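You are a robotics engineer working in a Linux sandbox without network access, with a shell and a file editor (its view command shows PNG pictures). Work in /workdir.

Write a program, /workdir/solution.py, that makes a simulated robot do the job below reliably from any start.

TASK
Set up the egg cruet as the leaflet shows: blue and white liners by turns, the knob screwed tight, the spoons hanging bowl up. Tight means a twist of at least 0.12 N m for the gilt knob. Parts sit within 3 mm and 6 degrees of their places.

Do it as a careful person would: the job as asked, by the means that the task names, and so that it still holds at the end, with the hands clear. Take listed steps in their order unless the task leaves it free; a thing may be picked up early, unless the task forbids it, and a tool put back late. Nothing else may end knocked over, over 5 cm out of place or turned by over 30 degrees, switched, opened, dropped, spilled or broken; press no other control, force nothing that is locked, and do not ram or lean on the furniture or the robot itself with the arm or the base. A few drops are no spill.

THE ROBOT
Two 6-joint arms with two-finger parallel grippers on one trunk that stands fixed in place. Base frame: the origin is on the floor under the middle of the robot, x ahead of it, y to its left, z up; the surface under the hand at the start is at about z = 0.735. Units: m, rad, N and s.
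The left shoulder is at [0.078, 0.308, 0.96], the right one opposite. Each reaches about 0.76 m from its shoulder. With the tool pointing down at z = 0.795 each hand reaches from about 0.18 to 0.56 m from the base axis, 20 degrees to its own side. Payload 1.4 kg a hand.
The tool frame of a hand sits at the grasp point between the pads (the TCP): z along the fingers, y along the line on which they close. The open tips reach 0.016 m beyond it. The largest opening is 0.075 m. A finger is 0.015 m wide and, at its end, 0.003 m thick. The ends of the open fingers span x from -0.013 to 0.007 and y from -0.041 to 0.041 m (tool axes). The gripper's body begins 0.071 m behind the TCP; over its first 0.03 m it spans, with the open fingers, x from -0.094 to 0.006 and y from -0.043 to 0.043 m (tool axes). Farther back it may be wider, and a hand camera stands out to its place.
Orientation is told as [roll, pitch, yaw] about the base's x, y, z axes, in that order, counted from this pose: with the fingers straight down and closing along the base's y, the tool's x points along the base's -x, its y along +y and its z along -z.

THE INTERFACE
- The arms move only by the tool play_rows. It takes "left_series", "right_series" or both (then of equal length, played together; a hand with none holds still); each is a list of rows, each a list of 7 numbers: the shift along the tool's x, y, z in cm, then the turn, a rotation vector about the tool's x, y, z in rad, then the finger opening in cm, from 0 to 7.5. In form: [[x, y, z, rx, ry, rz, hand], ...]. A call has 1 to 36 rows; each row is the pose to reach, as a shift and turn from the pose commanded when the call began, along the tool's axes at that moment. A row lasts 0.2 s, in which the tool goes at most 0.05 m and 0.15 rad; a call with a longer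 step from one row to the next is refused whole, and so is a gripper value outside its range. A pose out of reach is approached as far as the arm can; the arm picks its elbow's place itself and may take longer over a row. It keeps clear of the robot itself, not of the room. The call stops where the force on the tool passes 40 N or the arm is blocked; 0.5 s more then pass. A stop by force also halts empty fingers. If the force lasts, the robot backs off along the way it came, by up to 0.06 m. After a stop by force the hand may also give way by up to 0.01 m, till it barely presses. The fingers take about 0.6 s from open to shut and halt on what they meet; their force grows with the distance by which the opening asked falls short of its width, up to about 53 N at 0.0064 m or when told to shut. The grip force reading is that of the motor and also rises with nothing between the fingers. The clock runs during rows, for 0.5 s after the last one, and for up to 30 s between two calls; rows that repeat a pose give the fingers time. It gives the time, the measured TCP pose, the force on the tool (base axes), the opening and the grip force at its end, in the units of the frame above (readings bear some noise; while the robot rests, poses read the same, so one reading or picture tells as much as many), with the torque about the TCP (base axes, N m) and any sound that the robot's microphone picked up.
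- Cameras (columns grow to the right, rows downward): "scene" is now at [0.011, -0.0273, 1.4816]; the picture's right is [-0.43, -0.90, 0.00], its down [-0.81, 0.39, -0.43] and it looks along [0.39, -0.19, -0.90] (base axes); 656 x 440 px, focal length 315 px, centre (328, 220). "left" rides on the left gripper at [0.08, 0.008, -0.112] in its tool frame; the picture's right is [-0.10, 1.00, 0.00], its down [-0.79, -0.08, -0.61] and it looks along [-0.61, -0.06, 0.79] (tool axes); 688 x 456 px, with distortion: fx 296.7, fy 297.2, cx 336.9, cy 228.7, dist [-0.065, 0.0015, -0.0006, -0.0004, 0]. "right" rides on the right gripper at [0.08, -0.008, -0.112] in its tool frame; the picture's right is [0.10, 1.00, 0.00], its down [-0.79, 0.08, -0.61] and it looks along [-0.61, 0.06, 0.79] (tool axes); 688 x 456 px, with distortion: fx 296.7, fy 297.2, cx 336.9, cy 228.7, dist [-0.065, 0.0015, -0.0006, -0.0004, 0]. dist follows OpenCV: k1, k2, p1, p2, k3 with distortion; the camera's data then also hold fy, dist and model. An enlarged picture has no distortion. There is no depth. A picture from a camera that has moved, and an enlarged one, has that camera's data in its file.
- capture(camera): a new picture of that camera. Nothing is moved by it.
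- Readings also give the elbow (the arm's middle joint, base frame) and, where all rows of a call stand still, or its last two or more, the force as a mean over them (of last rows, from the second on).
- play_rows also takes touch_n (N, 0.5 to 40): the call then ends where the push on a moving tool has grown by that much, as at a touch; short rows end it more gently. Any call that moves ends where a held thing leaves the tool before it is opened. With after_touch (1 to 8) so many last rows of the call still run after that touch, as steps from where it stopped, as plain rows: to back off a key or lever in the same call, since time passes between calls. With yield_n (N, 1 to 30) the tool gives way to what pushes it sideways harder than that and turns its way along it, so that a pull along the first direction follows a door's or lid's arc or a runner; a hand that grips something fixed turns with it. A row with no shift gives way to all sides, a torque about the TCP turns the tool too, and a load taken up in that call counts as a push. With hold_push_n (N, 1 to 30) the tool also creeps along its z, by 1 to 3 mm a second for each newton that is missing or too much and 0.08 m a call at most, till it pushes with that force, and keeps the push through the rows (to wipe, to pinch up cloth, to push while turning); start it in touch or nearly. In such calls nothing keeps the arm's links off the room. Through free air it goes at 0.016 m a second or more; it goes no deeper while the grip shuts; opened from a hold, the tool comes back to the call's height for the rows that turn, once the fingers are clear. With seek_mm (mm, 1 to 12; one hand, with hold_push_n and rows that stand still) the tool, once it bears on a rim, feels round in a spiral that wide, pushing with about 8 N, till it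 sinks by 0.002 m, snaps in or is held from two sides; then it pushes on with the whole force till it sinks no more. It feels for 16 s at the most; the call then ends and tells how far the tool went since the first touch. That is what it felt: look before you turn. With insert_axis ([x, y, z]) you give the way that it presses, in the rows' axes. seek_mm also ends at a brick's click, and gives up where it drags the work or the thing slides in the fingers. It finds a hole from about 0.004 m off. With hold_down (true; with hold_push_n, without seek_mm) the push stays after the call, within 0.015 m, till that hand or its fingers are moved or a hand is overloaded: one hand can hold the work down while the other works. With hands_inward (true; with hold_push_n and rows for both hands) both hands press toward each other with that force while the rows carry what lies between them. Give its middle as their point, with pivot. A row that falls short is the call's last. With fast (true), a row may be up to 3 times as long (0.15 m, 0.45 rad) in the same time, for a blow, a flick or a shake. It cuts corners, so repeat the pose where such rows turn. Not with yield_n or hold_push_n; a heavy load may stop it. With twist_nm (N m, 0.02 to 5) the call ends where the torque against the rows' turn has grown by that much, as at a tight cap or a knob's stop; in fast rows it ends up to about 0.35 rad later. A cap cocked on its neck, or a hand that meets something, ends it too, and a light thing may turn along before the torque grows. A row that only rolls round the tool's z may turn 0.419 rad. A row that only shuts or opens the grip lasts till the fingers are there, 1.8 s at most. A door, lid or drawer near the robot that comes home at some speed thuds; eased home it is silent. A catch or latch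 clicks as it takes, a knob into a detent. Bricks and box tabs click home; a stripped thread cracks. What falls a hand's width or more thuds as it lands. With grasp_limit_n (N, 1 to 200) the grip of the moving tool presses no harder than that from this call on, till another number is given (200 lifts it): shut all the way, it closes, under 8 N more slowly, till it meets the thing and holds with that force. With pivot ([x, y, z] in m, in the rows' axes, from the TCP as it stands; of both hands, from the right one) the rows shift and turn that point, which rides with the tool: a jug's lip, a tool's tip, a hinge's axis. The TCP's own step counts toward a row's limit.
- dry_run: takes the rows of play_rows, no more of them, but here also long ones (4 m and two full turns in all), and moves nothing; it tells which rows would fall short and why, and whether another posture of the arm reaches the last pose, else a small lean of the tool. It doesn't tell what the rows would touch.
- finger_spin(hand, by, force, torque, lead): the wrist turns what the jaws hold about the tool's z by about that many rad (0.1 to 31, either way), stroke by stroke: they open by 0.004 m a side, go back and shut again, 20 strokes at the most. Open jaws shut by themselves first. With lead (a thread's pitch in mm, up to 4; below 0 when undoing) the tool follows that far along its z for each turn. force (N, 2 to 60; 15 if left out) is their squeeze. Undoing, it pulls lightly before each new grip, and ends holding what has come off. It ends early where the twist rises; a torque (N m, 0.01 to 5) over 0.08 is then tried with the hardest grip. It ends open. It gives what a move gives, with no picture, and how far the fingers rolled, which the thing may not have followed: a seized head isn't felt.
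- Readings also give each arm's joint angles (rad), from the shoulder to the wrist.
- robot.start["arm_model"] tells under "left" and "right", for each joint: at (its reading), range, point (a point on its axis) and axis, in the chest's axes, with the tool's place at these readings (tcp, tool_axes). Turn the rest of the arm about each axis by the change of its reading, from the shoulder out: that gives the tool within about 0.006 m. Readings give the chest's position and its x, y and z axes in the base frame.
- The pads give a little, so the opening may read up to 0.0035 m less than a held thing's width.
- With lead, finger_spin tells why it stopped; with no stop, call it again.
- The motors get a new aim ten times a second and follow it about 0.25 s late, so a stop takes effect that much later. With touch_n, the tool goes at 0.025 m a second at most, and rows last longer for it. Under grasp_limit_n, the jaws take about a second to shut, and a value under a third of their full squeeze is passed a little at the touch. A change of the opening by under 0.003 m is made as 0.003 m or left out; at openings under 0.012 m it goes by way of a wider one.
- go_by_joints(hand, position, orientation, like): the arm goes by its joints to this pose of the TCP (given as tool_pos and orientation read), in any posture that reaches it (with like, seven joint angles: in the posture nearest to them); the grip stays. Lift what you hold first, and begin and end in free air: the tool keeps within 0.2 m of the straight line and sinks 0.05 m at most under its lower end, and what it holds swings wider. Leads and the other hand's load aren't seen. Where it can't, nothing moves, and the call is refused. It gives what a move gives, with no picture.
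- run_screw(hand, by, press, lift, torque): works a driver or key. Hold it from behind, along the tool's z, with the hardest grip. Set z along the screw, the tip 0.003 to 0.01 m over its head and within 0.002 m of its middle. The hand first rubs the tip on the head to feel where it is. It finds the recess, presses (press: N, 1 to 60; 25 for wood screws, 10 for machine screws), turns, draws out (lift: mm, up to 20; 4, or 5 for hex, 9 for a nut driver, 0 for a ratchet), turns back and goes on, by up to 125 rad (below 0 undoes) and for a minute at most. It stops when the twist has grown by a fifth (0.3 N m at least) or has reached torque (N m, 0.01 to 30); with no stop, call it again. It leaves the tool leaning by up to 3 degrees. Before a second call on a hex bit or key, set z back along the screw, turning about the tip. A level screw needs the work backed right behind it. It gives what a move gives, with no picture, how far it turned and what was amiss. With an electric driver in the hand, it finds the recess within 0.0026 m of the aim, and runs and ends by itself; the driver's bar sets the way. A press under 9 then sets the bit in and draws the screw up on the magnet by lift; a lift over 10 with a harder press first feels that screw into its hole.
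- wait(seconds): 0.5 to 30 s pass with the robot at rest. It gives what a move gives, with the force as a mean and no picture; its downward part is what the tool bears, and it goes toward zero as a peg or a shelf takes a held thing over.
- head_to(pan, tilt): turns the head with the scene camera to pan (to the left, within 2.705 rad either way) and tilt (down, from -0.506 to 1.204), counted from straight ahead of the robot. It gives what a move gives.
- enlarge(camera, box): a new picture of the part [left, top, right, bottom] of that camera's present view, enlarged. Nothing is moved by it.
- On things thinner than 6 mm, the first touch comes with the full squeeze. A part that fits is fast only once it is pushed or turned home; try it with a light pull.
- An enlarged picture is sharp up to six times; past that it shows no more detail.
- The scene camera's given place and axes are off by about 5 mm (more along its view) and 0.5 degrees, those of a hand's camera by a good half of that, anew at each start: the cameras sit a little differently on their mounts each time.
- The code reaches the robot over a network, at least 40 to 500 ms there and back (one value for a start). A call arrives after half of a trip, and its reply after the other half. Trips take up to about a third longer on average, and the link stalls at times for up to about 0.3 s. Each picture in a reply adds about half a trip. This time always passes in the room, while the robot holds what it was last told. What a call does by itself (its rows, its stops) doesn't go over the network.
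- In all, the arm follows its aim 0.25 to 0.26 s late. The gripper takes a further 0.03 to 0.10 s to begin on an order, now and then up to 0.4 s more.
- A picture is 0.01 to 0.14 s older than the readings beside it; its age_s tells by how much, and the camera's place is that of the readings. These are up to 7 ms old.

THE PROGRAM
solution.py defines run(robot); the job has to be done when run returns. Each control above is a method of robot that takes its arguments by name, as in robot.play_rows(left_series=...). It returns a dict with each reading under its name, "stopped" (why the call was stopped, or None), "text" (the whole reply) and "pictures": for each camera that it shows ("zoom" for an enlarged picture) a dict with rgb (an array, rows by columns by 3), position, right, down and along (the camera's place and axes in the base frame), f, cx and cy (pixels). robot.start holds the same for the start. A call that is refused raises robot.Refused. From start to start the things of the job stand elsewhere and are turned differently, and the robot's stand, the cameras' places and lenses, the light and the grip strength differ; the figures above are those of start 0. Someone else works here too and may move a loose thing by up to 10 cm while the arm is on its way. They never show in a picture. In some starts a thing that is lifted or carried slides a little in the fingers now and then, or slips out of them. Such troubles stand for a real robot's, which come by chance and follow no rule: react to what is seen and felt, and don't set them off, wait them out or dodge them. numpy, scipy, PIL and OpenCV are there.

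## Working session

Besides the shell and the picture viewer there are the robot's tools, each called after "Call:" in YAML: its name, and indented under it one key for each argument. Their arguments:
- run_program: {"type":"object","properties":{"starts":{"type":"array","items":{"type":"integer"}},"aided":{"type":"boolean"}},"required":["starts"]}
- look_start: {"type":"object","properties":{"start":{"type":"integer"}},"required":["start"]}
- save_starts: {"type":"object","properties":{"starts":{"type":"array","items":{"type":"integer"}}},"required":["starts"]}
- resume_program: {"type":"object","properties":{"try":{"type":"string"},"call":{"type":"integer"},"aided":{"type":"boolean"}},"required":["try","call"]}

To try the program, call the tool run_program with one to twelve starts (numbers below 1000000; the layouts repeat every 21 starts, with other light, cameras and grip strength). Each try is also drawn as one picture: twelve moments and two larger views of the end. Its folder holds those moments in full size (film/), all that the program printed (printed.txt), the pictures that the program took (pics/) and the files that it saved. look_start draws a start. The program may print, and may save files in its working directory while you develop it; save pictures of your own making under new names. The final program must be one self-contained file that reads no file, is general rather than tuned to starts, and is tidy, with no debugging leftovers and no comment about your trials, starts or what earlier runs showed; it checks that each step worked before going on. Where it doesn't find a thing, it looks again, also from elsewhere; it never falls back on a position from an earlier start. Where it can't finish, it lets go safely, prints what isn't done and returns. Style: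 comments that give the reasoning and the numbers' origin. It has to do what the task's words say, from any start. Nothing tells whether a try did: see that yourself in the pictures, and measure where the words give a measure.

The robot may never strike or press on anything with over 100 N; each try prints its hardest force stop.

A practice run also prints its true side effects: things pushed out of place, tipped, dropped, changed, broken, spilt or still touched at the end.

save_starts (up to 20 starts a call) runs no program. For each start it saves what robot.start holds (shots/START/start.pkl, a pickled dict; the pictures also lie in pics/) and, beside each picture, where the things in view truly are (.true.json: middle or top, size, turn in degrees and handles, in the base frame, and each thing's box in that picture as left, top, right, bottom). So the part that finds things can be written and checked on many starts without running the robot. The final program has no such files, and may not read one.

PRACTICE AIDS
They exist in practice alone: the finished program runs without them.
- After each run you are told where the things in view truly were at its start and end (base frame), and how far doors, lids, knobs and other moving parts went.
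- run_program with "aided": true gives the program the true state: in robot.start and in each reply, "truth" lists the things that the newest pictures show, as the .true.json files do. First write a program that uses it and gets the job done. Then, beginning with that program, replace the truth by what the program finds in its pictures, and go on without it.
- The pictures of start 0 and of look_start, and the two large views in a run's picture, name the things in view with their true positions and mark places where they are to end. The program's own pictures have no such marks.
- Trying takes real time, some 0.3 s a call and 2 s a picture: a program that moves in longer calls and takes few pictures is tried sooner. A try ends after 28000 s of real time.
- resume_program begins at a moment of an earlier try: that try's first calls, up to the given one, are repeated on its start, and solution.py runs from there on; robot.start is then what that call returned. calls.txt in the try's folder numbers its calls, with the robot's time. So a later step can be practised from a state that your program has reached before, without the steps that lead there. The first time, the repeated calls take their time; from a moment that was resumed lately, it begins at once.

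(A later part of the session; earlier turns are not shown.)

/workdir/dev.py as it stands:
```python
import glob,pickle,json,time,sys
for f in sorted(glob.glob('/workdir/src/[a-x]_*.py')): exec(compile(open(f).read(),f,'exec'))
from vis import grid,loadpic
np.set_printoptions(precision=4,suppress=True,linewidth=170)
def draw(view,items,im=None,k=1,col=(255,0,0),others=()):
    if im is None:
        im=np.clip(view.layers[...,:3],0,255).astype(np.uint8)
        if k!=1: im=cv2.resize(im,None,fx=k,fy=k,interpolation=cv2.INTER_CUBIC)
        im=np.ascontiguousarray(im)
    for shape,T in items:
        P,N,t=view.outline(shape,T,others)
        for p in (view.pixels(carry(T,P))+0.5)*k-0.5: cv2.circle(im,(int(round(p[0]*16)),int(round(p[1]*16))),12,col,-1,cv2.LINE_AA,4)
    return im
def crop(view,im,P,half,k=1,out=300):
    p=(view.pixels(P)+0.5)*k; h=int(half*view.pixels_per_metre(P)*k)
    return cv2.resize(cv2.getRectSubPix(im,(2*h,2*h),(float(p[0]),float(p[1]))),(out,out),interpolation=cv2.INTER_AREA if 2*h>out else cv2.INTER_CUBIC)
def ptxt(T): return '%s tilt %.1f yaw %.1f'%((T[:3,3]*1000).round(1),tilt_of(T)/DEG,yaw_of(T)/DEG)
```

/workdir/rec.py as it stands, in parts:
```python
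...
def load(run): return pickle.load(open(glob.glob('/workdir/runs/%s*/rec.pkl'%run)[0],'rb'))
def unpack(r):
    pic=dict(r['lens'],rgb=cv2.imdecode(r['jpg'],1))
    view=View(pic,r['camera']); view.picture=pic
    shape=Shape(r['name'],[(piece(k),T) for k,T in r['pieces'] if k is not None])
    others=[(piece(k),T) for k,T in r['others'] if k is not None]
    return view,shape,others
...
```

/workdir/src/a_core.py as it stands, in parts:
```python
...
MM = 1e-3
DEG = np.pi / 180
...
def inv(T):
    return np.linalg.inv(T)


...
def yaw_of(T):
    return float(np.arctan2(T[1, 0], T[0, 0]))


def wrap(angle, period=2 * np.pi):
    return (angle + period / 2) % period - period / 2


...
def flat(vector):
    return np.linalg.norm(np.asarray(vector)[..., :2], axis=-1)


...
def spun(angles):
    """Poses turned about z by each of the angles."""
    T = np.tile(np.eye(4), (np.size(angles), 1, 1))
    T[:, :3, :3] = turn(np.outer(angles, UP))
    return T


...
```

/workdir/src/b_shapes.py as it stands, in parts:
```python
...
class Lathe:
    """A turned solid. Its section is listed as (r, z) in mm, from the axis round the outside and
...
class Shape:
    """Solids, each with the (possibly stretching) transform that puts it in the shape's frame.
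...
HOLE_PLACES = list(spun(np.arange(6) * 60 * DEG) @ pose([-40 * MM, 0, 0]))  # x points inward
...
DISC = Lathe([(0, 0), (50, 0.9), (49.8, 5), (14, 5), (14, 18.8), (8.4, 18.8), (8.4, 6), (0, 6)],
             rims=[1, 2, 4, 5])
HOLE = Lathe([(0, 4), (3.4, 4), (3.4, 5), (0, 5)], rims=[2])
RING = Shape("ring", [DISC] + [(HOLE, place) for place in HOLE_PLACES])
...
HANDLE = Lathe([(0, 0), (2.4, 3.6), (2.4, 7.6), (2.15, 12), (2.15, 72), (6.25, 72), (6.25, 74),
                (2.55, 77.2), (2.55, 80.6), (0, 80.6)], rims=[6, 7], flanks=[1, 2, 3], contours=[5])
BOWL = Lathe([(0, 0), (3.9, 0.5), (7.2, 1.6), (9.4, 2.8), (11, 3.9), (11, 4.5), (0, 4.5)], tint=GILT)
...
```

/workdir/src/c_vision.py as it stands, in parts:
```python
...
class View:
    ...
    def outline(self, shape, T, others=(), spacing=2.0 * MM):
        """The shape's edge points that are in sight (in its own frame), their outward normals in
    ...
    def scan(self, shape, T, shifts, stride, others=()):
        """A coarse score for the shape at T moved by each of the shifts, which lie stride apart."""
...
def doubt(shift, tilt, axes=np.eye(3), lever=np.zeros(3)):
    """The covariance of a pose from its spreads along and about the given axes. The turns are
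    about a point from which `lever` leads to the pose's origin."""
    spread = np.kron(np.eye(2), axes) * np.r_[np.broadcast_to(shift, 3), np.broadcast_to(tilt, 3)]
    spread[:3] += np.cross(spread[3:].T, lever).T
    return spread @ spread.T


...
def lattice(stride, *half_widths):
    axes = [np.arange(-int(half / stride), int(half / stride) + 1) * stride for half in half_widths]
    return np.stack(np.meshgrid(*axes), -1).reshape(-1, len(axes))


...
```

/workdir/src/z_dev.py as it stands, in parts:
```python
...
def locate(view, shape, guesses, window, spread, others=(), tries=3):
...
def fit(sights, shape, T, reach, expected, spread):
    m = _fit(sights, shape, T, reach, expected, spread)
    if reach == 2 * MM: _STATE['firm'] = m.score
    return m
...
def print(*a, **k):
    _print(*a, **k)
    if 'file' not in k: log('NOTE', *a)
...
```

View /workdir/runs/024_start14/film.png

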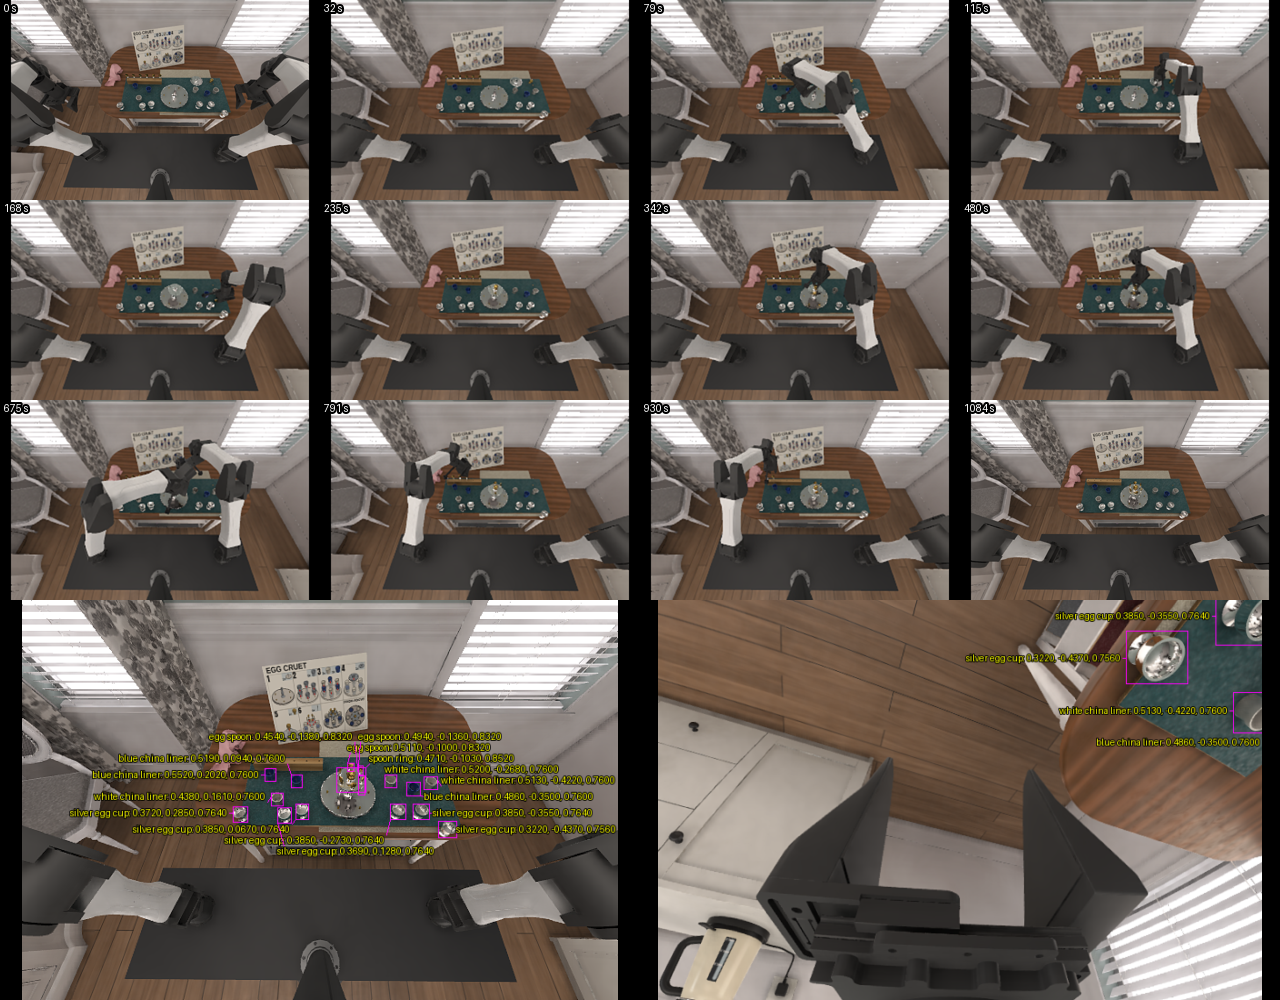

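```bash
cd /workdir; cat rec.py; cat ed.py; grep -h -m3 "dry_run" runs/010_start4/log.txt | cut -c1-300; grep -n -i "dry" runs/010_start4/solution.py | head -5; grep -n -i dry runs/0*/calls.txt | head -3
```

```text
import sys
from dev import *
def piece(key):
    if key is None: return None
    name,i=key
    return (hand_shape(0) if name=='hand' else globals()[name]).pieces[i][0]
def load(run): return pickle.load(open(glob.glob('/workdir/runs/%s*/rec.pkl'%run)[0],'rb'))
def unpack(r):
    pic=dict(r['lens'],rgb=cv2.imdecode(r['jpg'],1))
    view=View(pic,r['camera']); view.picture=pic
    shape=Shape(r['name'],[(piece(k),T) for k,T in r['pieces'] if k is not None])
    others=[(piece(k),T) for k,T in r['others'] if k is not None]
    return view,shape,others
def show(r,guess=True,im=None,raw=False):
    view,shape,others=unpack(r)
    if im is None: im=view.picture['rgb'].copy()
    if raw: return im
    if guess: im=draw(view,[(shape,r['guesses'][len(r['guesses'])//2])],im,col=(0,160,255),others=others)
    return draw(view,[(shape,r['pose'])],im,others=others)
if __name__=='__main__':
    R=load(sys.argv[1]); ims=[]
    guess='-g' in sys.argv
    ids=[a for a in sys.argv[2:] if a[0]!='-']
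    for k in ids:
        im=None
        for j in k.rstrip('r').split('+'): r=R[int(j)]; im=show(r,guess,im,k.endswith('r'))
        cv2.putText(im,'#%s %s %.2f'%(k,r['name'],r['score']),(5,22),0,0.7,(255,255,0),2)
        ims.append(cv2.resize(im,(688,456)))
    n=1 if len(ims)==1 else 2 if len(ims)<=4 else 3
    while len(ims)%n: ims.append(np.zeros_like(ims[0]))
    im=np.vstack([np.hstack(ims[i:i+n]) for i in range(0,len(ims),n)])
    if n==3: im=cv2.resize(im,None,fx=0.75,fy=0.75,interpolation=cv2.INTER_AREA)
    cv2.imwrite('pics/r.png',im[...,::-1])
def edit(p,*pairs):
    p='/workdir/'+p; s=open(p).read()
    for a,b in pairs:
        assert s.count(a)==1,(p,a,s.count(a))
        s=s.replace(a,b)
    open(p,'w').write(s)
def between(p,a,b,new):
    p='/workdir/'+p; s=open(p).read(); i=s.index(a); j=s.index(b,i); open(p,'w').write(s[:i]+new+s[j:])
[  0     0]    TEXT dry_run ["right hand would fall short: row 6, 7, 8, 9, 10, 11, 12, 13 (row 6: the arm would meet the robot's body; short by 0.015 m and 0.0 rad; no clear posture reaches the last pose from here)"]
[  0     0]    TEXT dry_run ["right hand would fall short: row 5, 6, 7, 8, 9, 10 (row 5: the arm would meet the robot's body; short by 0.005 m and 0.0 rad; no clear posture reaches the last pose from here)"]
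    r = getattr(s.r, name)(**k); _STATE['n'] += name != 'dry_run'; _STATE['reply'] = r
1275:            r = getattr(s.r, name)(**k); _STATE['n'] += name != 'dry_run'; _STATE['reply'] = r
1288:    def dry(Ts): log(robot.dry_run(right_series=[[float(x) for x in [*(inv(T0)@t)[:3,3]*100,*rotvec((inv(T0)@t)[:3,:3]),7.5]] for t in Ts])['text'][:260])
1289:    dry([pose([0.12,-0.05,z],leaning(0.9,0)) for z in np.arange(0.96,0.7,-0.02)])
1290:    dry([pose([x,-0.05,0.74],leaning(0.9,0)) for x in np.arange(0.3,0.1,-0.02)])
runs/009_start0/calls.txt:1:1 0.1 s dry_run
runs/009_start0/calls.txt:2:2 0.3 s dry_run
runs/009_start0/calls.txt:3:3 0.4 s dry_run
```

```bash
cd /workdir; cat > t20.py <<'E'
from rec import *
S=sys.argv[1]; R=load('024_start'+S)
out=[]
for i,r in enumerate(R):
    if r['name']=='ring' and r['hand'] and len(r['guesses'])==1 and r['window'][0]==0.002:
        view,shape,others=unpack(r); G=r['guesses'][0]
        sp=[(s,T) for s,T in others if s is HANDLE and flat(T[:3,3]-G[:3,3])<0.06 and T[2,3]<G[2,3]-0.05]
        rest=[(s,T) for s,T in others if not any(T is t for _,t in sp)]
        both=Shape('ring',RING.pieces+[(s,inv(G)@T) for s,T in sp])
        old=max(r,R[i+1],key=lambda x:x['score'])
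        m=locate(view,both,G@spun(np.arange(-9,10,1.5)*DEG),[2*MM]*3,doubt([1*MM,1*MM,0.5*MM],[0.005,0.005,0.1]),rest)
        holes=Shape('h',[(HOLE,p) for p in HOLE_PLACES]); n=len(view.outline(holes,G,others+[(DISC,G)])[0])
        y=lambda T: wrap(yaw_of(T),60*DEG)/DEG
        print(i,r['n'],'sp%d'%len(sp),'n%d'%n,'cam y%.2f'%view.camera[1,3],'guess %.1f old %.1f (%.2f) new %.1f (%.2f) sd %.2f'%(y(G),y(old['pose']),old['score'],y(m.pose),m.score,m.doubt[5,5]**.5/DEG),((m.pose-G)[:3,3]*1000).round(1))
E
(python t20.py 14 > /tmp/a14 &  python t20.py 12 > /tmp/a12; wait); cat /tmp/a14 | tail -42; echo; tail -62 /tmp/a12
```

```text
160 328 sp0 n71 cam y-0.24 guess -0.2 old -0.3 (0.65) new -0.3 (0.65) sd 0.10 [0.2 0.1 0.2]
163 330 sp0 n80 cam y-0.04 guess -0.2 old 0.0 (0.73) new 0.0 (0.74) sd 0.11 [-0.3  0.1  0.3]
168 336 sp1 n64 cam y-0.24 guess -0.2 old -0.2 (0.63) new -0.2 (0.55) sd 0.12 [0.  0.1 0.1]
175 353 sp1 n46 cam y-0.28 guess -0.3 old -0.2 (0.72) new -0.3 (0.66) sd 0.13 [-0.   0.3 -0.3]
178 355 sp1 n80 cam y-0.07 guess -0.3 old -0.0 (0.71) new -0.1 (0.71) sd 0.11 [-0.1  0.   0.1]
183 359 sp1 n64 cam y-0.28 guess -0.0 old -0.1 (0.70) new -0.1 (0.65) sd 0.10 [-0.   0.2 -0.1]
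186 361 sp1 n80 cam y-0.07 guess -0.3 old -0.0 (0.72) new -0.0 (0.71) sd 0.11 [-0.2  0.1  0.1]
191 368 sp1 n62 cam y-0.27 guess -0.2 old 0.0 (0.70) new 0.0 (0.61) sd 0.10 [-0.1  0.4 -0.3]
194 370 sp1 n76 cam y-0.07 guess -0.3 old 0.2 (0.71) new 0.2 (0.71) sd 0.11 [-0.1  0.1  0.3]
199 376 sp2 n38 cam y-0.27 guess -0.1 old 1.0 (0.64) new 3.0 (0.53) sd 0.12 [-0.1  0.3  0.2]
206 392 sp2 n32 cam y-0.07 guess 1.3 old 1.5 (0.80) new 1.4 (0.72) sd 0.14 [ 0.1 -0.1 -0.2]
209 394 sp2 n48 cam y-0.37 guess 1.0 old 1.2 (0.66) new 1.0 (0.62) sd 0.11 [ 0.1 -0.1 -0. ]
214 398 sp2 n32 cam y-0.06 guess 1.4 old 1.5 (0.78) new 1.5 (0.70) sd 0.13 [ 0.  -0.1 -0.1]
217 400 sp2 n48 cam y-0.37 guess 1.1 old 1.2 (0.66) new 1.0 (0.62) sd 0.11 [ 0.1 -0.1  0.1]
222 407 sp2 n61 cam y-0.06 guess 1.6 old 1.5 (0.74) new 1.5 (0.68) sd 0.09 [ 0.1 -0.  -0.1]
225 409 sp2 n45 cam y-0.37 guess 1.3 old 1.4 (0.67) new 0.9 (0.58) sd 0.12 [ 0.1 -0.1  0.1]
230 415 sp3 n48 cam y-0.07 guess 2.6 old 2.6 (0.69) new 2.8 (0.51) sd 0.09 [ 0.5  0.5 -0.7]
237 432 sp3 n16 cam y0.03 guess 1.8 old 2.4 (0.84) new 2.4 (0.51) sd 0.14 [-0.9  1.8  1.1]
240 434 sp3 n48 cam y-0.18 guess 1.2 old 2.2 (0.68) new 2.1 (0.64) sd 0.10 [ 0.6  0.1 -0.2]
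245 438 sp3 n20 cam y0.03 guess 3.0 old 2.5 (0.84) new 4.6 (0.62) sd 0.12 [-0.1 -1.3 -1.3]
248 440 sp3 n48 cam y-0.18 guess 1.8 old 2.3 (0.71) new 2.2 (0.64) sd 0.10 [ 0.4  0.1 -0.2]
253 445 sp3 n36 cam y0.02 guess 2.7 old 1.2 (0.85) new 1.1 (0.69) sd 0.09 [-0.4 -0.6 -0.4]
256 447 sp3 n44 cam y-0.18 guess 1.2 old 1.0 (0.68) new 1.0 (0.64) sd 0.10 [ 0.4  0.1 -0.1]
261 453 sp4 n32 cam y0.03 guess 2.6 old 2.1 (0.75) new 2.3 (0.56) sd 0.09 [ 0.  -0.4 -0.4]
268 469 sp4 n32 cam y0.04 guess 2.9 old 2.3 (0.78) new 2.3 (0.61) sd 0.10 [ 0.2 -0.2 -0.2]
271 471 sp4 n18 cam y-0.21 guess 1.8 old 2.2 (0.72) new 2.3 (0.57) sd 0.10 [ 0.4 -0.1  0. ]
276 475 sp4 n32 cam y0.04 guess -1.5 old 2.3 (0.80) new 2.4 (0.65) sd 0.11 [-0.2  0.3  0.4]
279 477 sp4 n18 cam y-0.21 guess 1.8 old 2.1 (0.72) new 2.5 (0.56) sd 0.10 [ 0.3 -0.1  0.1]
284 484 sp4 n32 cam y0.04 guess 2.2 old 2.0 (0.82) new 2.0 (0.63) sd 0.10 [-0.2  0.4  0.4]
287 486 sp4 n18 cam y-0.21 guess 1.8 old 2.3 (0.69) new 2.8 (0.57) sd 0.10 [ 0.2 -0.2  0.2]
292 490 sp4 n32 cam y0.04 guess 2.0 old 2.1 (0.79) new 2.1 (0.63) sd 0.10 [-0.1  0.3  0.4]
295 492 sp4 n16 cam y-0.21 guess 1.7 old 2.1 (0.69) new 2.7 (0.57) sd 0.09 [ 0.2 -0.1  0.2]
300 499 sp4 n29 cam y0.04 guess 2.3 old 3.2 (0.82) new 4.7 (0.64) sd 0.12 [-0.2  0.2  0.2]
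303 501 sp4 n17 cam y-0.21 guess 2.8 old 3.1 (0.68) new 2.9 (0.55) sd 0.10 [-0.1 -0.2  0.3]
308 508 sp5 n19 cam y0.04 guess 3.2 old 4.2 (0.76) new 4.3 (0.58) sd 0.11 [-0.1  0.2  0.2]
315 524 sp5 n16 cam y-0.01 guess 5.6 old 4.5 (0.74) new 5.8 (0.53) sd 0.10 [ 0.1 -0.2 -0.4]
318 526 sp5 n0 cam y-0.30 guess 5.1 old 2.1 (0.63) new 7.5 (0.54) sd 0.10 [-0.   0.2 -0.2]
323 530 sp5 n16 cam y-0.01 guess 5.9 old 4.8 (0.84) new 5.6 (0.65) sd 0.13 [-0.8  0.3  0.4]
326 532 sp5 n0 cam y-0.30 guess 5.2 old 2.3 (0.66) new 7.3 (0.54) sd 0.10 [ 0.4  0.8 -0.7]
331 539 sp5 n8 cam y-0.01 guess 5.1 old 4.4 (0.76) new 4.6 (0.49) sd 0.11 [-0.5  1.2  0.9]
334 541 sp5 n0 cam y-0.30 guess 4.7 old 4.8 (0.65) new 6.8 (0.54) sd 0.10 [ 0.3  0.6 -0.6]
339 547 sp6 n0 cam y-0.01 guess 2.4 old 2.4 (0.70) new 3.0 (0.57) sd 0.09 [-0.2  0.3  0.5]

190 268 sp0 n80 cam y-0.28 guess 0.7 old 0.6 (0.60) new 0.6 (0.61) sd 0.17 [ 0.3  0.4 -0. ]
193 270 sp0 n96 cam y-0.01 guess 0.6 old 0.6 (0.64) new 0.6 (0.62) sd 0.10 [-0.1 -0.   0.1]
240 433 sp0 n82 cam y-0.02 guess 0.7 old 0.7 (0.81) new 0.7 (0.79) sd 0.08 [ 0.  -0.  -0.1]
243 435 sp0 n87 cam y-0.28 guess 0.5 old 0.5 (0.77) new 0.5 (0.77) sd 0.11 [-0.4 -0.3  0.4]
248 439 sp0 n83 cam y-0.02 guess 0.7 old 0.7 (0.79) new 0.7 (0.79) sd 0.08 [-0.  -0.   0.1]
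251 441 sp0 n83 cam y-0.28 guess 0.5 old 0.6 (0.78) new 0.6 (0.78) sd 0.11 [-0.5 -0.3  0.4]
256 448 sp0 n80 cam y-0.02 guess 0.7 old 0.7 (0.77) new 0.7 (0.77) sd 0.09 [-0.   0.1  0.1]
259 450 sp0 n79 cam y-0.28 guess 0.6 old 0.6 (0.77) new 0.6 (0.77) sd 0.12 [-0.5 -0.3  0.3]
264 456 sp1 n64 cam y-0.02 guess 0.5 old 0.5 (0.76) new 0.6 (0.73) sd 0.09 [0.  0.  0.1]
271 472 sp1 n35 cam y-0.00 guess 1.0 old 0.8 (0.75) new 1.5 (0.66) sd 0.13 [-0.7 -1.3 -1.1]
274 474 sp1 n24 cam y-0.20 guess 0.8 old 1.1 (0.76) new 0.1 (0.75) sd 0.21 [-1.1 -0.4  0.7]
279 478 sp1 n32 cam y-0.00 guess 1.4 old 1.9 (0.74) new 1.1 (0.64) sd 0.16 [ 0.  -0.5 -0.4]
282 480 sp1 n24 cam y-0.20 guess 0.8 old 0.3 (0.78) new 0.3 (0.78) sd 0.21 [-0.4 -0.1  0.3]
287 485 sp1 n61 cam y-0.00 guess 0.8 old 0.7 (0.73) new 0.8 (0.69) sd 0.09 [-0.   0.3  0.3]
290 487 sp1 n24 cam y-0.20 guess 0.8 old 0.7 (0.83) new 0.2 (0.74) sd 0.20 [-1.2 -0.4  0.9]
295 493 sp2 n48 cam y-0.00 guess 0.6 old 0.6 (0.75) new 0.7 (0.62) sd 0.10 [-0.1 -0.2 -0.1]
302 509 sp2 n48 cam y-0.04 guess 0.5 old 0.5 (0.78) new 0.5 (0.71) sd 0.10 [-0.2  0.1  0.2]
305 511 sp2 n41 cam y-0.34 guess 1.1 old 0.8 (0.79) new 0.7 (0.64) sd 0.10 [-0.4 -0.6  0.5]
310 515 sp2 n48 cam y-0.04 guess 0.8 old 0.8 (0.77) new 0.7 (0.71) sd 0.09 [-0.2  0.   0.3]
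313 517 sp2 n41 cam y-0.34 guess 1.2 old 0.8 (0.80) new 0.7 (0.62) sd 0.11 [-0.5 -0.6  0.5]
318 523 sp2 n45 cam y-0.04 guess 0.6 old 0.5 (0.76) new 0.5 (0.68) sd 0.10 [-0.1  0.   0. ]
321 525 sp2 n41 cam y-0.34 guess 1.3 old 0.7 (0.78) new 0.8 (0.61) sd 0.11 [-0.5 -0.6  0.6]
326 531 sp3 n29 cam y-0.05 guess 0.5 old 0.3 (0.80) new 0.2 (0.63) sd 0.10 [-0.1  0.   0.2]
333 547 sp3 n32 cam y-0.10 guess 0.4 old 0.3 (0.80) new 0.4 (0.76) sd 0.12 [-0.1 -0.1  0. ]
336 549 sp3 n41 cam y-0.41 guess 0.4 old 0.5 (0.70) new -0.2 (0.54) sd 0.13 [-0.6 -1.4  0.8]
341 553 sp3 n32 cam y-0.10 guess 0.5 old 0.4 (0.80) new 0.5 (0.74) sd 0.12 [-0.  -0.1 -0. ]
344 555 sp3 n41 cam y-0.41 guess 0.3 old 0.6 (0.72) new -0.3 (0.54) sd 0.12 [-0.5 -1.3  0.8]
349 561 sp3 n41 cam y-0.10 guess 0.1 old 0.0 (0.73) new 0.0 (0.68) sd 0.10 [-0.2 -0.   0. ]
352 563 sp3 n37 cam y-0.41 guess 0.3 old -0.0 (0.69) new -0.9 (0.52) sd 0.11 [ 1.3  1.3 -1. ]
357 569 sp4 n32 cam y-0.09 guess -0.4 old -0.2 (0.67) new -0.6 (0.57) sd 0.08 [-0.4  0.2  0.4]
364 585 sp4 n32 cam y-0.17 guess 0.2 old -0.2 (0.81) new 0.0 (0.69) sd 0.11 [-0.  -0.1  0.2]
367 587 sp4 n16 cam y0.12 guess 0.3 old -0.2 (0.75) new 0.4 (0.58) sd 0.10 [-0.9  1.   0.9]
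372 591 sp4 n32 cam y-0.18 guess -0.0 old -0.3 (0.81) new -0.1 (0.70) sd 0.10 [-0.1 -0.1  0.2]
375 593 sp4 n16 cam y0.12 guess -0.0 old -0.2 (0.75) new 0.4 (0.59) sd 0.10 [-0.8  1.2  0.8]
380 600 sp4 n28 cam y-0.18 guess -0.0 old -0.0 (0.74) new 0.2 (0.63) sd 0.10 [-0.1 -0.   0.3]
383 602 sp4 n12 cam y0.12 guess -0.4 old -0.2 (0.74) new 0.5 (0.59) sd 0.10 [-0.9  1.3  0.9]
388 608 sp5 n12 cam y-0.18 guess -0.5 old -0.7 (0.72) new -0.2 (0.55) sd 0.10 [-0.1  0.1  0. ]
395 624 sp5 n16 cam y-0.23 guess -0.8 old -0.8 (0.74) new -0.4 (0.61) sd 0.11 [-0.  -0.   0.3]
398 626 sp5 n0 cam y0.05 guess -0.4 old -3.4 (0.80) new -2.1 (0.57) sd 0.10 [-0.1 -0.1 -0.1]
403 630 sp5 n13 cam y-0.23 guess -0.5 old 2.7 (0.75) new -0.1 (0.59) sd 0.12 [-0.  -0.   0.3]
406 632 sp5 n0 cam y0.05 guess -0.4 old -0.4 (0.79) new -3.4 (0.60) sd 0.09 [-0.   0.1  0.1]
411 638 sp5 n13 cam y-0.22 guess 2.2 old 3.0 (0.65) new -0.3 (0.58) sd 0.11 [-0.4 -1.3  1.1]
414 640 sp5 n0 cam y0.05 guess 0.1 old 0.1 (0.81) new 0.6 (0.58) sd 0.08 [-0.7  0.6  0.6]
419 647 sp6 n0 cam y-0.22 guess 3.1 old 3.2 (0.77) new 1.0 (0.58) sd 0.12 [ 1.2  1.4 -2. ]
425 667 sp5 n16 cam y-0.24 guess 3.1 old 5.7 (0.71) new -3.3 (0.59) sd 0.10 [0.  0.  0.2]
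428 669 sp5 n0 cam y0.05 guess -0.7 old 2.3 (0.79) new -4.4 (0.58) sd 0.09 [-0.2 -0.2 -0.1]
433 673 sp5 n13 cam y-0.24 guess 5.8 old 5.8 (0.74) new -3.2 (0.63) sd 0.10 [-0.2 -0.   0.2]
436 675 sp5 n0 cam y0.05 guess 6.2 old 6.2 (0.76) new -3.5 (0.56) sd 0.10 [-0. -0.  0.]
441 683 sp5 n16 cam y-0.24 guess 5.9 old 5.9 (0.72) new -3.3 (0.59) sd 0.11 [-0.1  0.   0.2]
444 685 sp5 n0 cam y0.05 guess 6.1 old 3.1 (0.78) new -3.6 (0.56) sd 0.09 [ 0.1 -0.2 -0. ]
449 689 sp5 n15 cam y-0.24 guess 6.0 old 5.9 (0.72) new -3.2 (0.63) sd 0.11 [-0.2 -0.1  0.3]
452 691 sp5 n0 cam y0.05 guess 6.1 old 3.1 (0.76) new -3.8 (0.56) sd 0.10 [-0. -0. -0.]
457 698 sp5 n16 cam y-0.24 guess 5.8 old 6.3 (0.71) new -3.1 (0.59) sd 0.10 [-0.1 -0.1  0.2]
460 700 sp5 n0 cam y0.05 guess 1.8 old 0.4 (0.74) new -4.2 (0.56) sd 0.11 [-1.8  1.5  2.1]
465 704 sp5 n16 cam y-0.24 guess 6.2 old 5.8 (0.70) new -3.1 (0.60) sd 0.10 [-0.3  0.3  0.4]
468 706 sp5 n0 cam y0.05 guess 6.4 old 6.4 (0.78) new -3.4 (0.55) sd 0.10 [ 0.1 -0.2 -0. ]
473 713 sp5 n16 cam y-0.23 guess 6.1 old 6.0 (0.71) new -2.9 (0.60) sd 0.11 [-0.1  0.   0.2]
476 715 sp5 n0 cam y0.05 guess 4.7 old 1.7 (0.80) new -4.6 (0.57) sd 0.10 [ 0.  -0.5 -0.2]
481 719 sp5 n15 cam y-0.24 guess 5.8 old 8.0 (0.71) new -3.0 (0.57) sd 0.11 [-0.1 -0.1  0.2]
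484 721 sp5 n0 cam y0.05 guess 1.7 old 0.6 (0.76) new -4.6 (0.57) sd 0.09 [-2.   1.7  2.5]
489 728 sp5 n10 cam y-0.24 guess 8.1 old 7.3 (0.71) new 1.7 (0.56) sd 0.12 [-0.1 -0.   0.3]
492 730 sp5 n0 cam y0.05 guess 8.2 old 5.2 (0.74) new -2.5 (0.54) sd 0.09 [-0.3  0.4  0.5]
```

```bash
cd /workdir; python rec.py 024_start12 395r 403r 425r 433r 433 436
```

```text
(no output)
```

View /workdir/pics/r.png

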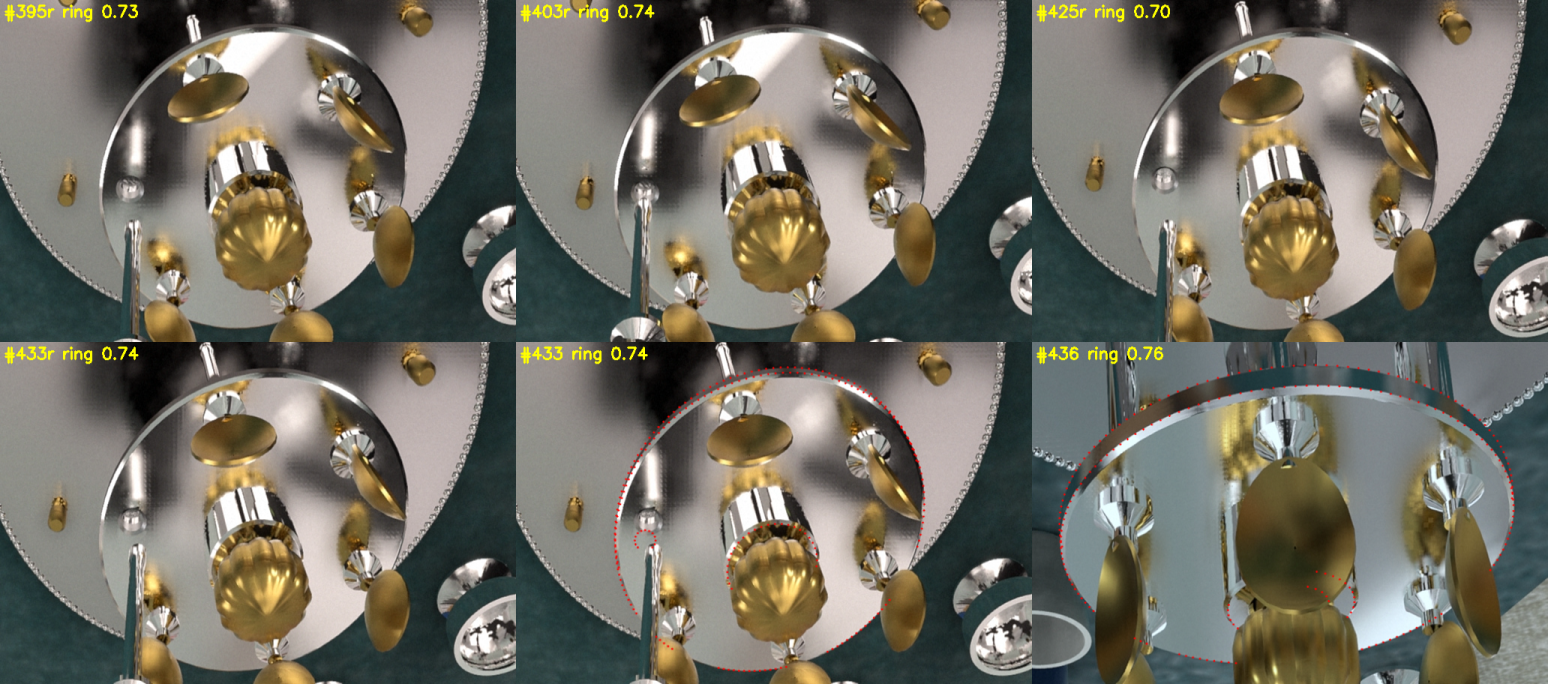

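```bash
cd /workdir; cat > t20.py <<'E'
from rec import *
for S in sys.argv[1:]:
  R=load('024_start'+S)
  for i,r in enumerate(R):
    if r['name']=='ring' and r['hand'] and len(r['guesses'])==1 and r['window'][0]==0.002:
        view,shape,others=unpack(r); G=r['guesses'][0]
        near=lambda T: flat(T[:3,3]-G[:3,3])<0.06
        sp=[(s,T) for s,T in others if s is HANDLE and near(T) and T[2,3]<G[2,3]-0.05]
        if len(sp)<3: continue
        bw=[(s,T) for s,T in others if s is BOWL and near(T) and T[2,3]<G[2,3]+0.04]
        old=max(r,R[i+1],key=lambda x:x['score'])
        holes=Shape('h',[(HOLE,p) for p in HOLE_PLACES]); n=len(view.outline(holes,G,others+[(DISC,G)])[0])
        if n<6: continue
        y=lambda T: wrap(yaw_of(T),60*DEG)/DEG
        txt=''
        for own in (sp,sp+bw):
            rest=[(s,T) for s,T in others if not any(T is t for _,t in own)]
            both=Shape('ring',RING.pieces+[(s,inv(G)@T) for s,T in own])
            m=locate(view,both,G@spun(np.arange(-9,10,1.5)*DEG),[2*MM]*3,doubt([1*MM,1*MM,0.5*MM],[0.005,0.005,0.1]),rest)
            m2=fit([(view,others)],RING,m.pose,1.5*MM,m.pose,doubt(1*MM,[0.005,0.005,0.03]))
            txt+=' | %.1f > %.1f (%.2f)'%(y(m.pose),y(m2.pose),m2.score)
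        print(i,r['n'],'sp%d'%len(sp),'n%d'%n,'y%.2f'%view.camera[1,3],'old %.1f'%y(old['pose']),txt,((m2.pose-G)[:3,3]*1000).round(1))
E
(python t20.py 14 3 > /tmp/a14 &  python t20.py 12 > /tmp/a12; wait); head -52 /tmp/a14; echo; tail -22 /tmp/a12
```

```text
230 415 sp3 n48 y-0.07 old 2.6  | 2.8 > 2.6 (0.66) | 2.7 > 2.6 (0.66) [ 0.1  0.6 -0.4]
237 432 sp3 n16 y0.03 old 2.4  | 2.4 > 2.3 (0.79) | 2.7 > 0.8 (0.64) [-0.1 -1.1 -1.4]
240 434 sp3 n48 y-0.18 old 2.2  | 2.1 > 2.2 (0.68) | 2.2 > 2.2 (0.68) [ 0.6  0.1 -0.2]
245 438 sp3 n20 y0.03 old 2.5  | 4.6 > 5.2 (0.75) | 3.0 > 1.0 (0.63) [ 0.6 -2.6 -2.1]
248 440 sp3 n48 y-0.18 old 2.3  | 2.2 > 2.3 (0.71) | 2.3 > 2.3 (0.71) [ 0.4  0.1 -0.2]
253 445 sp3 n36 y0.02 old 1.2  | 1.1 > 1.2 (0.84) | 1.3 > 1.1 (0.84) [-0.4 -0.6 -0.4]
256 447 sp3 n44 y-0.18 old 1.0  | 1.0 > 1.0 (0.68) | 1.4 > 1.0 (0.68) [ 0.4  0.  -0.1]
261 453 sp4 n32 y0.03 old 2.1  | 2.3 > 2.1 (0.72) | 2.9 > 2.1 (0.72) [-0.1 -0.3 -0.4]
268 469 sp4 n32 y0.04 old 2.3  | 2.3 > 2.3 (0.77) | 4.0 > 2.3 (0.81) [ 0.1 -0.2 -0.2]
271 471 sp4 n18 y-0.21 old 2.2  | 2.3 > 2.2 (0.73) | 3.7 > 2.4 (0.70) [ 0.1 -0.1  0.2]
276 475 sp4 n32 y0.04 old 2.3  | 2.4 > 2.3 (0.75) | 3.7 > 2.4 (0.80) [-0.1  0.2  0.3]
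279 477 sp4 n18 y-0.21 old 2.1  | 2.5 > 2.2 (0.73) | 2.7 > 2.2 (0.72) [ 0.2 -0.1  0.1]
284 484 sp4 n32 y0.04 old 2.0  | 2.0 > 2.0 (0.81) | 3.1 > 2.1 (0.79) [-0.1  0.3  0.3]
287 486 sp4 n18 y-0.21 old 2.3  | 2.8 > 2.4 (0.68) | 2.7 > 2.4 (0.70) [ 0.2 -0.1  0.2]
292 490 sp4 n32 y0.04 old 2.1  | 2.1 > 2.0 (0.77) | 3.2 > 2.1 (0.76) [-0.1  0.3  0.4]
295 492 sp4 n16 y-0.21 old 2.1  | 2.7 > 2.2 (0.69) | 3.7 > 2.4 (0.68) [ 0.1 -0.1  0.2]
300 499 sp4 n29 y0.04 old 3.2  | 4.7 > 3.2 (0.82) | 5.3 > 3.3 (0.82) [-0.3  0.2  0.2]
303 501 sp4 n17 y-0.21 old 3.1  | 2.9 > 3.0 (0.68) | 4.9 > 3.3 (0.65) [-0.6 -0.4  0.6]
308 508 sp5 n19 y0.04 old 4.2  | 4.3 > 4.3 (0.76) | 4.5 > 4.3 (0.76) [-0.1  0.3  0.3]
315 524 sp5 n16 y-0.01 old 4.5  | 5.8 > 6.0 (0.57) | 6.0 > 6.1 (0.55) [ 0.1 -0.1 -0.2]
323 530 sp5 n16 y-0.01 old 4.8  | 5.6 > 4.8 (0.82) | 6.1 > 4.8 (0.82) [-0.8  0.3  0.4]
331 539 sp5 n8 y-0.01 old 4.4  | 4.6 > 5.2 (0.61) | 5.7 > 5.4 (0.56) [ 0.1 -0.1 -0.3]
265 427 sp3 n32 y0.05 old -0.3  | -0.3 > -0.3 (0.77) | -0.3 > -0.3 (0.76) [ 0.1 -0.  -0.1]
272 443 sp3 n16 y0.02 old -0.1  | 0.0 > -0.1 (0.80) | 0.0 > -0.1 (0.80) [-1.   1.   2.4]
275 445 sp3 n36 y-0.22 old -0.3  | 0.3 > -0.3 (0.69) | 0.3 > -0.3 (0.68) [-0.6 -0.2  0.4]
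280 449 sp3 n16 y0.03 old 0.1  | 0.1 > -0.1 (0.74) | -0.3 > -0.1 (0.74) [-0.2  0.6  1.1]
283 451 sp3 n37 y-0.22 old -0.4  | 0.5 > -0.3 (0.67) | 0.4 > -0.3 (0.68) [-0.7 -0.5  0.6]
288 458 sp3 n7 y0.02 old -0.2  | -1.0 > -0.3 (0.80) | -0.8 > -0.2 (0.78) [-0.   0.   0.1]
291 460 sp3 n30 y-0.22 old 0.2  | 0.4 > 0.3 (0.73) | 0.4 > 0.2 (0.71) [-0.6 -0.6  0.6]
296 466 sp4 n16 y0.02 old 0.2  | 0.2 > 0.2 (0.76) | 0.2 > 0.2 (0.76) [0.  0.1 0.1]
303 482 sp4 n32 y-0.08 old -0.0  | 1.0 > 0.0 (0.69) | 1.0 > 0.0 (0.69) [-0.2  0.1  0.2]
306 484 sp4 n22 y-0.28 old -0.0  | -0.9 > -0.1 (0.74) | -1.4 > -0.1 (0.72) [ 0.1  0.1 -0.1]
311 488 sp4 n32 y-0.08 old -0.1  | 0.9 > -0.0 (0.69) | 1.0 > -0.0 (0.68) [-0.1  0.   0.1]
314 490 sp4 n21 y-0.28 old 0.0  | -0.7 > 0.0 (0.71) | -1.7 > -0.3 (0.73) [ 0.   0.1 -0. ]
319 497 sp4 n28 y-0.08 old -0.0  | 0.2 > -0.0 (0.67) | 0.2 > -0.0 (0.64) [-0.1  0.1 -0. ]
322 499 sp4 n17 y-0.28 old -0.9  | -1.4 > -0.9 (0.72) | -2.2 > -0.9 (0.70) [-0.   0.1 -0. ]
327 504 sp4 n32 y-0.08 old -1.0  | 0.3 > -0.9 (0.66) | -0.8 > -0.9 (0.68) [-0.1  0.1 -0.1]
330 506 sp4 n20 y-0.28 old -0.9  | -1.6 > -1.0 (0.72) | -2.4 > -1.0 (0.72) [-0.   0.4 -0.2]
335 510 sp4 n32 y-0.08 old -0.8  | 0.2 > -0.7 (0.66) | -0.7 > -0.8 (0.66) [-0.1  0.3  0. ]
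338 512 sp4 n20 y-0.28 old -1.0  | -1.3 > -1.0 (0.71) | -1.9 > -1.0 (0.70) [ 0.   0.3 -0.2]
343 519 sp4 n28 y-0.08 old -0.2  | 0.2 > -0.1 (0.65) | 0.1 > -0.1 (0.66) [-0.1  0.1  0.2]
346 521 sp4 n17 y-0.28 old -0.9  | -1.3 > -0.9 (0.73) | -2.1 > -1.0 (0.73) [-0.   0.2 -0.1]
351 526 sp4 n32 y-0.08 old -0.8  | -0.1 > -0.3 (0.58) | -0.5 > -0.8 (0.69) [-0.2  0.1  0.1]
354 528 sp4 n20 y-0.28 old -1.0  | -1.4 > -1.0 (0.73) | -2.3 > -1.0 (0.73) [-0.1  0.6 -0.4]
359 532 sp4 n32 y-0.08 old 1.1  | 0.1 > 1.1 (0.60) | 0.2 > -0.7 (0.58) [-2.  -0.7  2.3]
362 534 sp4 n20 y-0.28 old -1.0  | -1.3 > -1.0 (0.71) | -2.2 > -1.0 (0.71) [ 0.   0.1 -0. ]
367 541 sp4 n32 y-0.07 old -0.6  | -0.9 > -0.7 (0.67) | -0.3 > 0.4 (0.58) [ 0.2  0.2 -0.4]
370 543 sp4 n20 y-0.28 old -1.0  | -1.4 > -1.0 (0.72) | -2.1 > -1.1 (0.72) [-0.1  0.4 -0.3]
375 547 sp4 n29 y-0.08 old -1.0  | 0.1 > -0.2 (0.64) | -0.3 > -0.2 (0.57) [ 0.4  0.  -0.8]
378 549 sp4 n20 y-0.28 old -0.9  | -1.2 > -0.9 (0.72) | -2.3 > -1.1 (0.70) [ 0.   0.  -0.1]
383 555 sp4 n24 y-0.08 old 0.4  | 1.5 > 1.4 (0.70) | 1.5 > 1.4 (0.66) [-0.1 -0.   0. ]
386 557 sp4 n17 y-0.28 old 0.5  | -1.0 > 0.4 (0.74) | -0.1 > 0.5 (0.75) [-0.1  0.3 -0.2]

349 561 sp3 n41 y-0.10 old 0.0  | 0.0 > -0.0 (0.71) | -0.3 > -0.0 (0.71) [-0.3  0.   0. ]
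352 563 sp3 n37 y-0.41 old -0.0  | -0.9 > -0.1 (0.67) | -1.0 > -0.1 (0.68) [-0.2 -0.3  0.2]
357 569 sp4 n32 y-0.09 old -0.2  | -0.6 > -0.3 (0.64) | -0.6 > -0.2 (0.63) [-0.6  0.2  0.4]
364 585 sp4 n32 y-0.17 old -0.2  | 0.0 > -0.2 (0.80) | -0.1 > -0.2 (0.80) [-0.1 -0.1  0.2]
367 587 sp4 n16 y0.12 old -0.2  | 0.4 > -0.2 (0.76) | -0.3 > -0.2 (0.76) [-0.5  0.7  0.6]
372 591 sp4 n32 y-0.18 old -0.3  | -0.1 > -0.3 (0.77) | -0.0 > -0.3 (0.76) [-0.2 -0.1  0.3]
375 593 sp4 n16 y0.12 old -0.2  | 0.4 > -0.2 (0.75) | -0.2 > -0.2 (0.75) [-0.5  0.9  0.6]
380 600 sp4 n28 y-0.18 old -0.0  | 0.2 > 0.1 (0.72) | 0.3 > 0.1 (0.72) [-0.1 -0.   0.2]
383 602 sp4 n12 y0.12 old -0.2  | 0.5 > -0.2 (0.73) | -0.1 > -0.2 (0.74) [-0.5  0.9  0.7]
388 608 sp5 n12 y-0.18 old -0.7  | -0.2 > -0.6 (0.70) | -0.5 > -0.6 (0.68) [-0.1  0.1  0.1]
395 624 sp5 n16 y-0.23 old -0.8  | -0.4 > -0.6 (0.74) | -0.4 > -0.6 (0.75) [-0.1 -0.1  0.5]
403 630 sp5 n13 y-0.23 old 2.7  | -0.1 > -0.8 (0.74) | -0.3 > -0.8 (0.74) [-0.1 -0.   0.5]
411 638 sp5 n13 y-0.22 old 3.0  | -0.3 > 1.0 (0.72) | -0.0 > 1.0 (0.72) [-0.3 -1.3  1.1]
425 667 sp5 n16 y-0.24 old 5.7  | -3.3 > -3.7 (0.69) | -3.6 > -3.8 (0.70) [-0.  -0.1  0.4]
433 673 sp5 n13 y-0.24 old 5.8  | -3.2 > -3.6 (0.69) | -3.3 > -3.6 (0.70) [-0.2 -0.1  0.4]
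441 683 sp5 n16 y-0.24 old 5.9  | -3.3 > -3.5 (0.69) | -3.5 > -3.6 (0.69) [-0.2 -0.1  0.5]
449 689 sp5 n15 y-0.24 old 5.9  | -3.2 > -3.5 (0.68) | -3.4 > -3.5 (0.69) [-0.2 -0.1  0.4]
457 698 sp5 n16 y-0.24 old 6.3  | -3.1 > -3.6 (0.68) | -3.3 > -3.7 (0.69) [-0.1 -0.1  0.4]
465 704 sp5 n16 y-0.24 old 5.8  | -3.1 > -3.5 (0.68) | -3.2 > -3.4 (0.68) [-0.3  0.2  0.6]
473 713 sp5 n16 y-0.23 old 6.0  | -2.9 > -3.3 (0.66) | -3.0 > -3.3 (0.67) [-0.1 -0.   0.5]
481 719 sp5 n15 y-0.24 old 8.0  | -3.0 > -3.5 (0.67) | -3.2 > -3.5 (0.66) [-0.1 -0.2  0.4]
489 728 sp5 n10 y-0.24 old 7.3  | 1.7 > 1.7 (0.67) | -2.6 > -3.6 (0.60) [ 1.2  1.9 -2.5]
```

```bash
cd /workdir; cat > t20.py <<'E'
from rec import *
HOLES=Shape('h',[(HOLE,p) for p in HOLE_PLACES])
COLLAR=Lathe([(0,72),(6.25,72),(6.25,74),(2.55,77.2),(0,77.2)],rims=[1,2],flanks=[1])
for S in sys.argv[1:]:
  R=load('024_start'+S)
  for i,r in enumerate(R):
    if r['name']=='ring' and r['hand'] and len(r['guesses'])==1 and r['window'][0]==0.002:
        view,shape,others=unpack(r); G=r['guesses'][0]
        near=lambda T: flat(T[:3,3]-G[:3,3])<0.06
        sp=[(s,T) for s,T in others if s is HANDLE and near(T) and T[2,3]<G[2,3]-0.05]
        if len(sp)<3: continue
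        old=max(r,R[i+1],key=lambda x:x['score'])
        n=len(view.outline(HOLES,G,others+[(DISC,G)])[0])
        if n<6: continue
        y=lambda T: wrap(yaw_of(T),60*DEG)/DEG
        D=locate(view,Shape('d',[DISC]),[G],[2*MM]*3,doubt(1*MM,[0.01,0.01,0.001]),others).pose
        A=np.arange(-12,12.1,0.5)*DEG; sh=lattice(0.4*MM,0.41*MM,0.41*MM,0)
        rest=[(s,T) for s,T in others if not any(T is t for _,t in sp)]
        handles=Shape('c',[(s,inv(G)@T) for s,T in sp])
        a=np.array([view.scan(HOLES,T,sh,0.4*MM,others+[(DISC,D)]).max() for T in D@spun(A)])
        b=np.array([view.scan(handles,T,sh,1.5*MM,rest+[(DISC,D)]).max() for T in D@spun(A)])
        txt=''
        for sc in (a,a+b):
            k=np.argmax(sc); T=D@spun(A[k])[0]; second=sc[np.abs(A-A[k])>2.2*DEG].max()
            m2=fit([(view,others)],RING,T,0.8*MM,T,doubt(1*MM,[0.005,0.005,0.03]))
            txt+=' | %.1f > %.1f (%.2f vs %.2f; %.2f)'%(y(T),y(m2.pose),sc[k],second,m2.score)
        if abs(y(m2.pose)-y(old['pose']))>0.35 or sc[k]-second<0.1: print(S,i,'sp%d'%len(sp),'n%d'%n,'old %.1f'%y(old['pose']),txt,((m2.pose-G)[:3,3]*1000).round(1))
E
(python t20.py 14 3 > /tmp/a14 &  python t20.py 12 > /tmp/a12; wait); head -52 /tmp/a14; echo; tail -22 /tmp/a12
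```

```text
14 300 sp4 n29 old 3.2  | 2.8 > 3.2 (0.53 vs 0.44; 0.87) | 2.8 > 3.2 (0.92 vs 0.87; 0.87) [-0.3  0.2  0.3]
3 280 sp3 n16 old 0.1  | 1.2 > 0.1 (0.52 vs 0.48; 0.75) | -1.3 > 0.0 (0.78 vs 0.74; 0.75) [-0.2 -0.1 -0.1]
3 359 sp4 n32 old 1.1  | 0.7 > 1.1 (0.45 vs 0.29; 0.62) | 0.2 > 0.6 (0.76 vs 0.55; 0.61) [ 0.  -0.2  0.1]
3 367 sp4 n32 old -0.6  | 0.6 > 0.5 (0.45 vs 0.26; 0.65) | 0.1 > 0.4 (0.73 vs 0.49; 0.65) [ 0.1  0.2 -0.3]
3 395 sp4 n12 old 1.3  | 2.3 > 1.4 (0.60 vs 0.50; 0.84) | 2.3 > 1.4 (1.00 vs 0.92; 0.84) [-0.1  0.1 -0.1]
3 425 sp4 n12 old -2.5  | 0.4 > 0.6 (0.64 vs 0.39; 0.80) | 0.4 > 0.6 (1.06 vs 0.76; 0.80) [-0.2 -0.2  0.1]
3 433 sp4 n12 old -2.5  | 0.0 > 0.5 (0.60 vs 0.53; 0.74) | 0.5 > 0.6 (1.03 vs 0.75; 0.78) [-0.2 -0.1  0.1]
3 517 sp5 n16 old -0.3  | -0.3 > -0.3 (0.51 vs 0.31; 0.59) | -0.8 > -1.2 (0.81 vs 0.52; 0.59) [-0.2  0.3 -1.1]

12 383 sp4 n12 old -0.2  | 0.6 > 0.5 (0.50 vs 0.28; 0.77) | 0.6 > 0.5 (0.91 vs 0.67; 0.77) [-0.4  0.8  0.6]
12 403 sp5 n13 old 2.7  | 0.0 > -0.8 (0.42 vs 0.33; 0.75) | -0.5 > -0.9 (0.82 vs 0.61; 0.75) [-0.1 -0.1  0.6]
12 411 sp5 n13 old 3.0  | 2.7 > 3.0 (0.45 vs 0.36; 0.65) | 1.2 > 1.6 (0.72 vs 0.68; 0.65) [ 0.1  0.1 -0.3]
12 425 sp5 n16 old 5.7  | -0.4 > -0.7 (0.33 vs 0.29; 0.71) | -3.4 > -3.8 (0.68 vs 0.55; 0.69) [-0.1 -0.1  0.5]
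12 433 sp5 n13 old 5.8  | 5.8 > 5.8 (0.24 vs 0.22; 0.73) | -3.7 > -3.6 (0.60 vs 0.46; 0.69) [-0.2 -0.1  0.4]
12 441 sp5 n16 old 5.9  | -0.1 > 0.1 (0.24 vs 0.23; 0.70) | -4.1 > -3.7 (0.63 vs 0.46; 0.70) [-0.2 -0.1  0.5]
12 449 sp5 n15 old 5.9  | -0.0 > 0.2 (0.23 vs 0.21; 0.71) | -4.0 > -3.5 (0.60 vs 0.46; 0.68) [-0.2 -0.1  0.5]
12 457 sp5 n16 old 6.3  | -3.7 > -3.7 (0.24 vs 0.23; 0.69) | -3.7 > -3.7 (0.63 vs 0.47; 0.69) [-0.1 -0.1  0.5]
12 465 sp5 n16 old 5.8  | 0.2 > 0.2 (0.24 vs 0.21; 0.68) | -3.8 > -3.5 (0.60 vs 0.47; 0.69) [-0.3  0.2  0.7]
12 473 sp5 n16 old 6.0  | -0.9 > -0.9 (0.27 vs 0.24; 0.69) | -3.4 > -3.5 (0.64 vs 0.52; 0.68) [-0.1 -0.   0.6]
12 481 sp5 n15 old 8.0  | 0.3 > -0.2 (0.25 vs 0.21; 0.68) | -3.2 > -3.6 (0.59 vs 0.50; 0.67) [-0.1 -0.2  0.5]
12 489 sp5 n10 old 7.3  | 0.1 > 0.0 (0.24 vs 0.23; 0.68) | -2.9 > -3.1 (0.58 vs 0.50; 0.65) [-0.1 -0.1  0.5]
```

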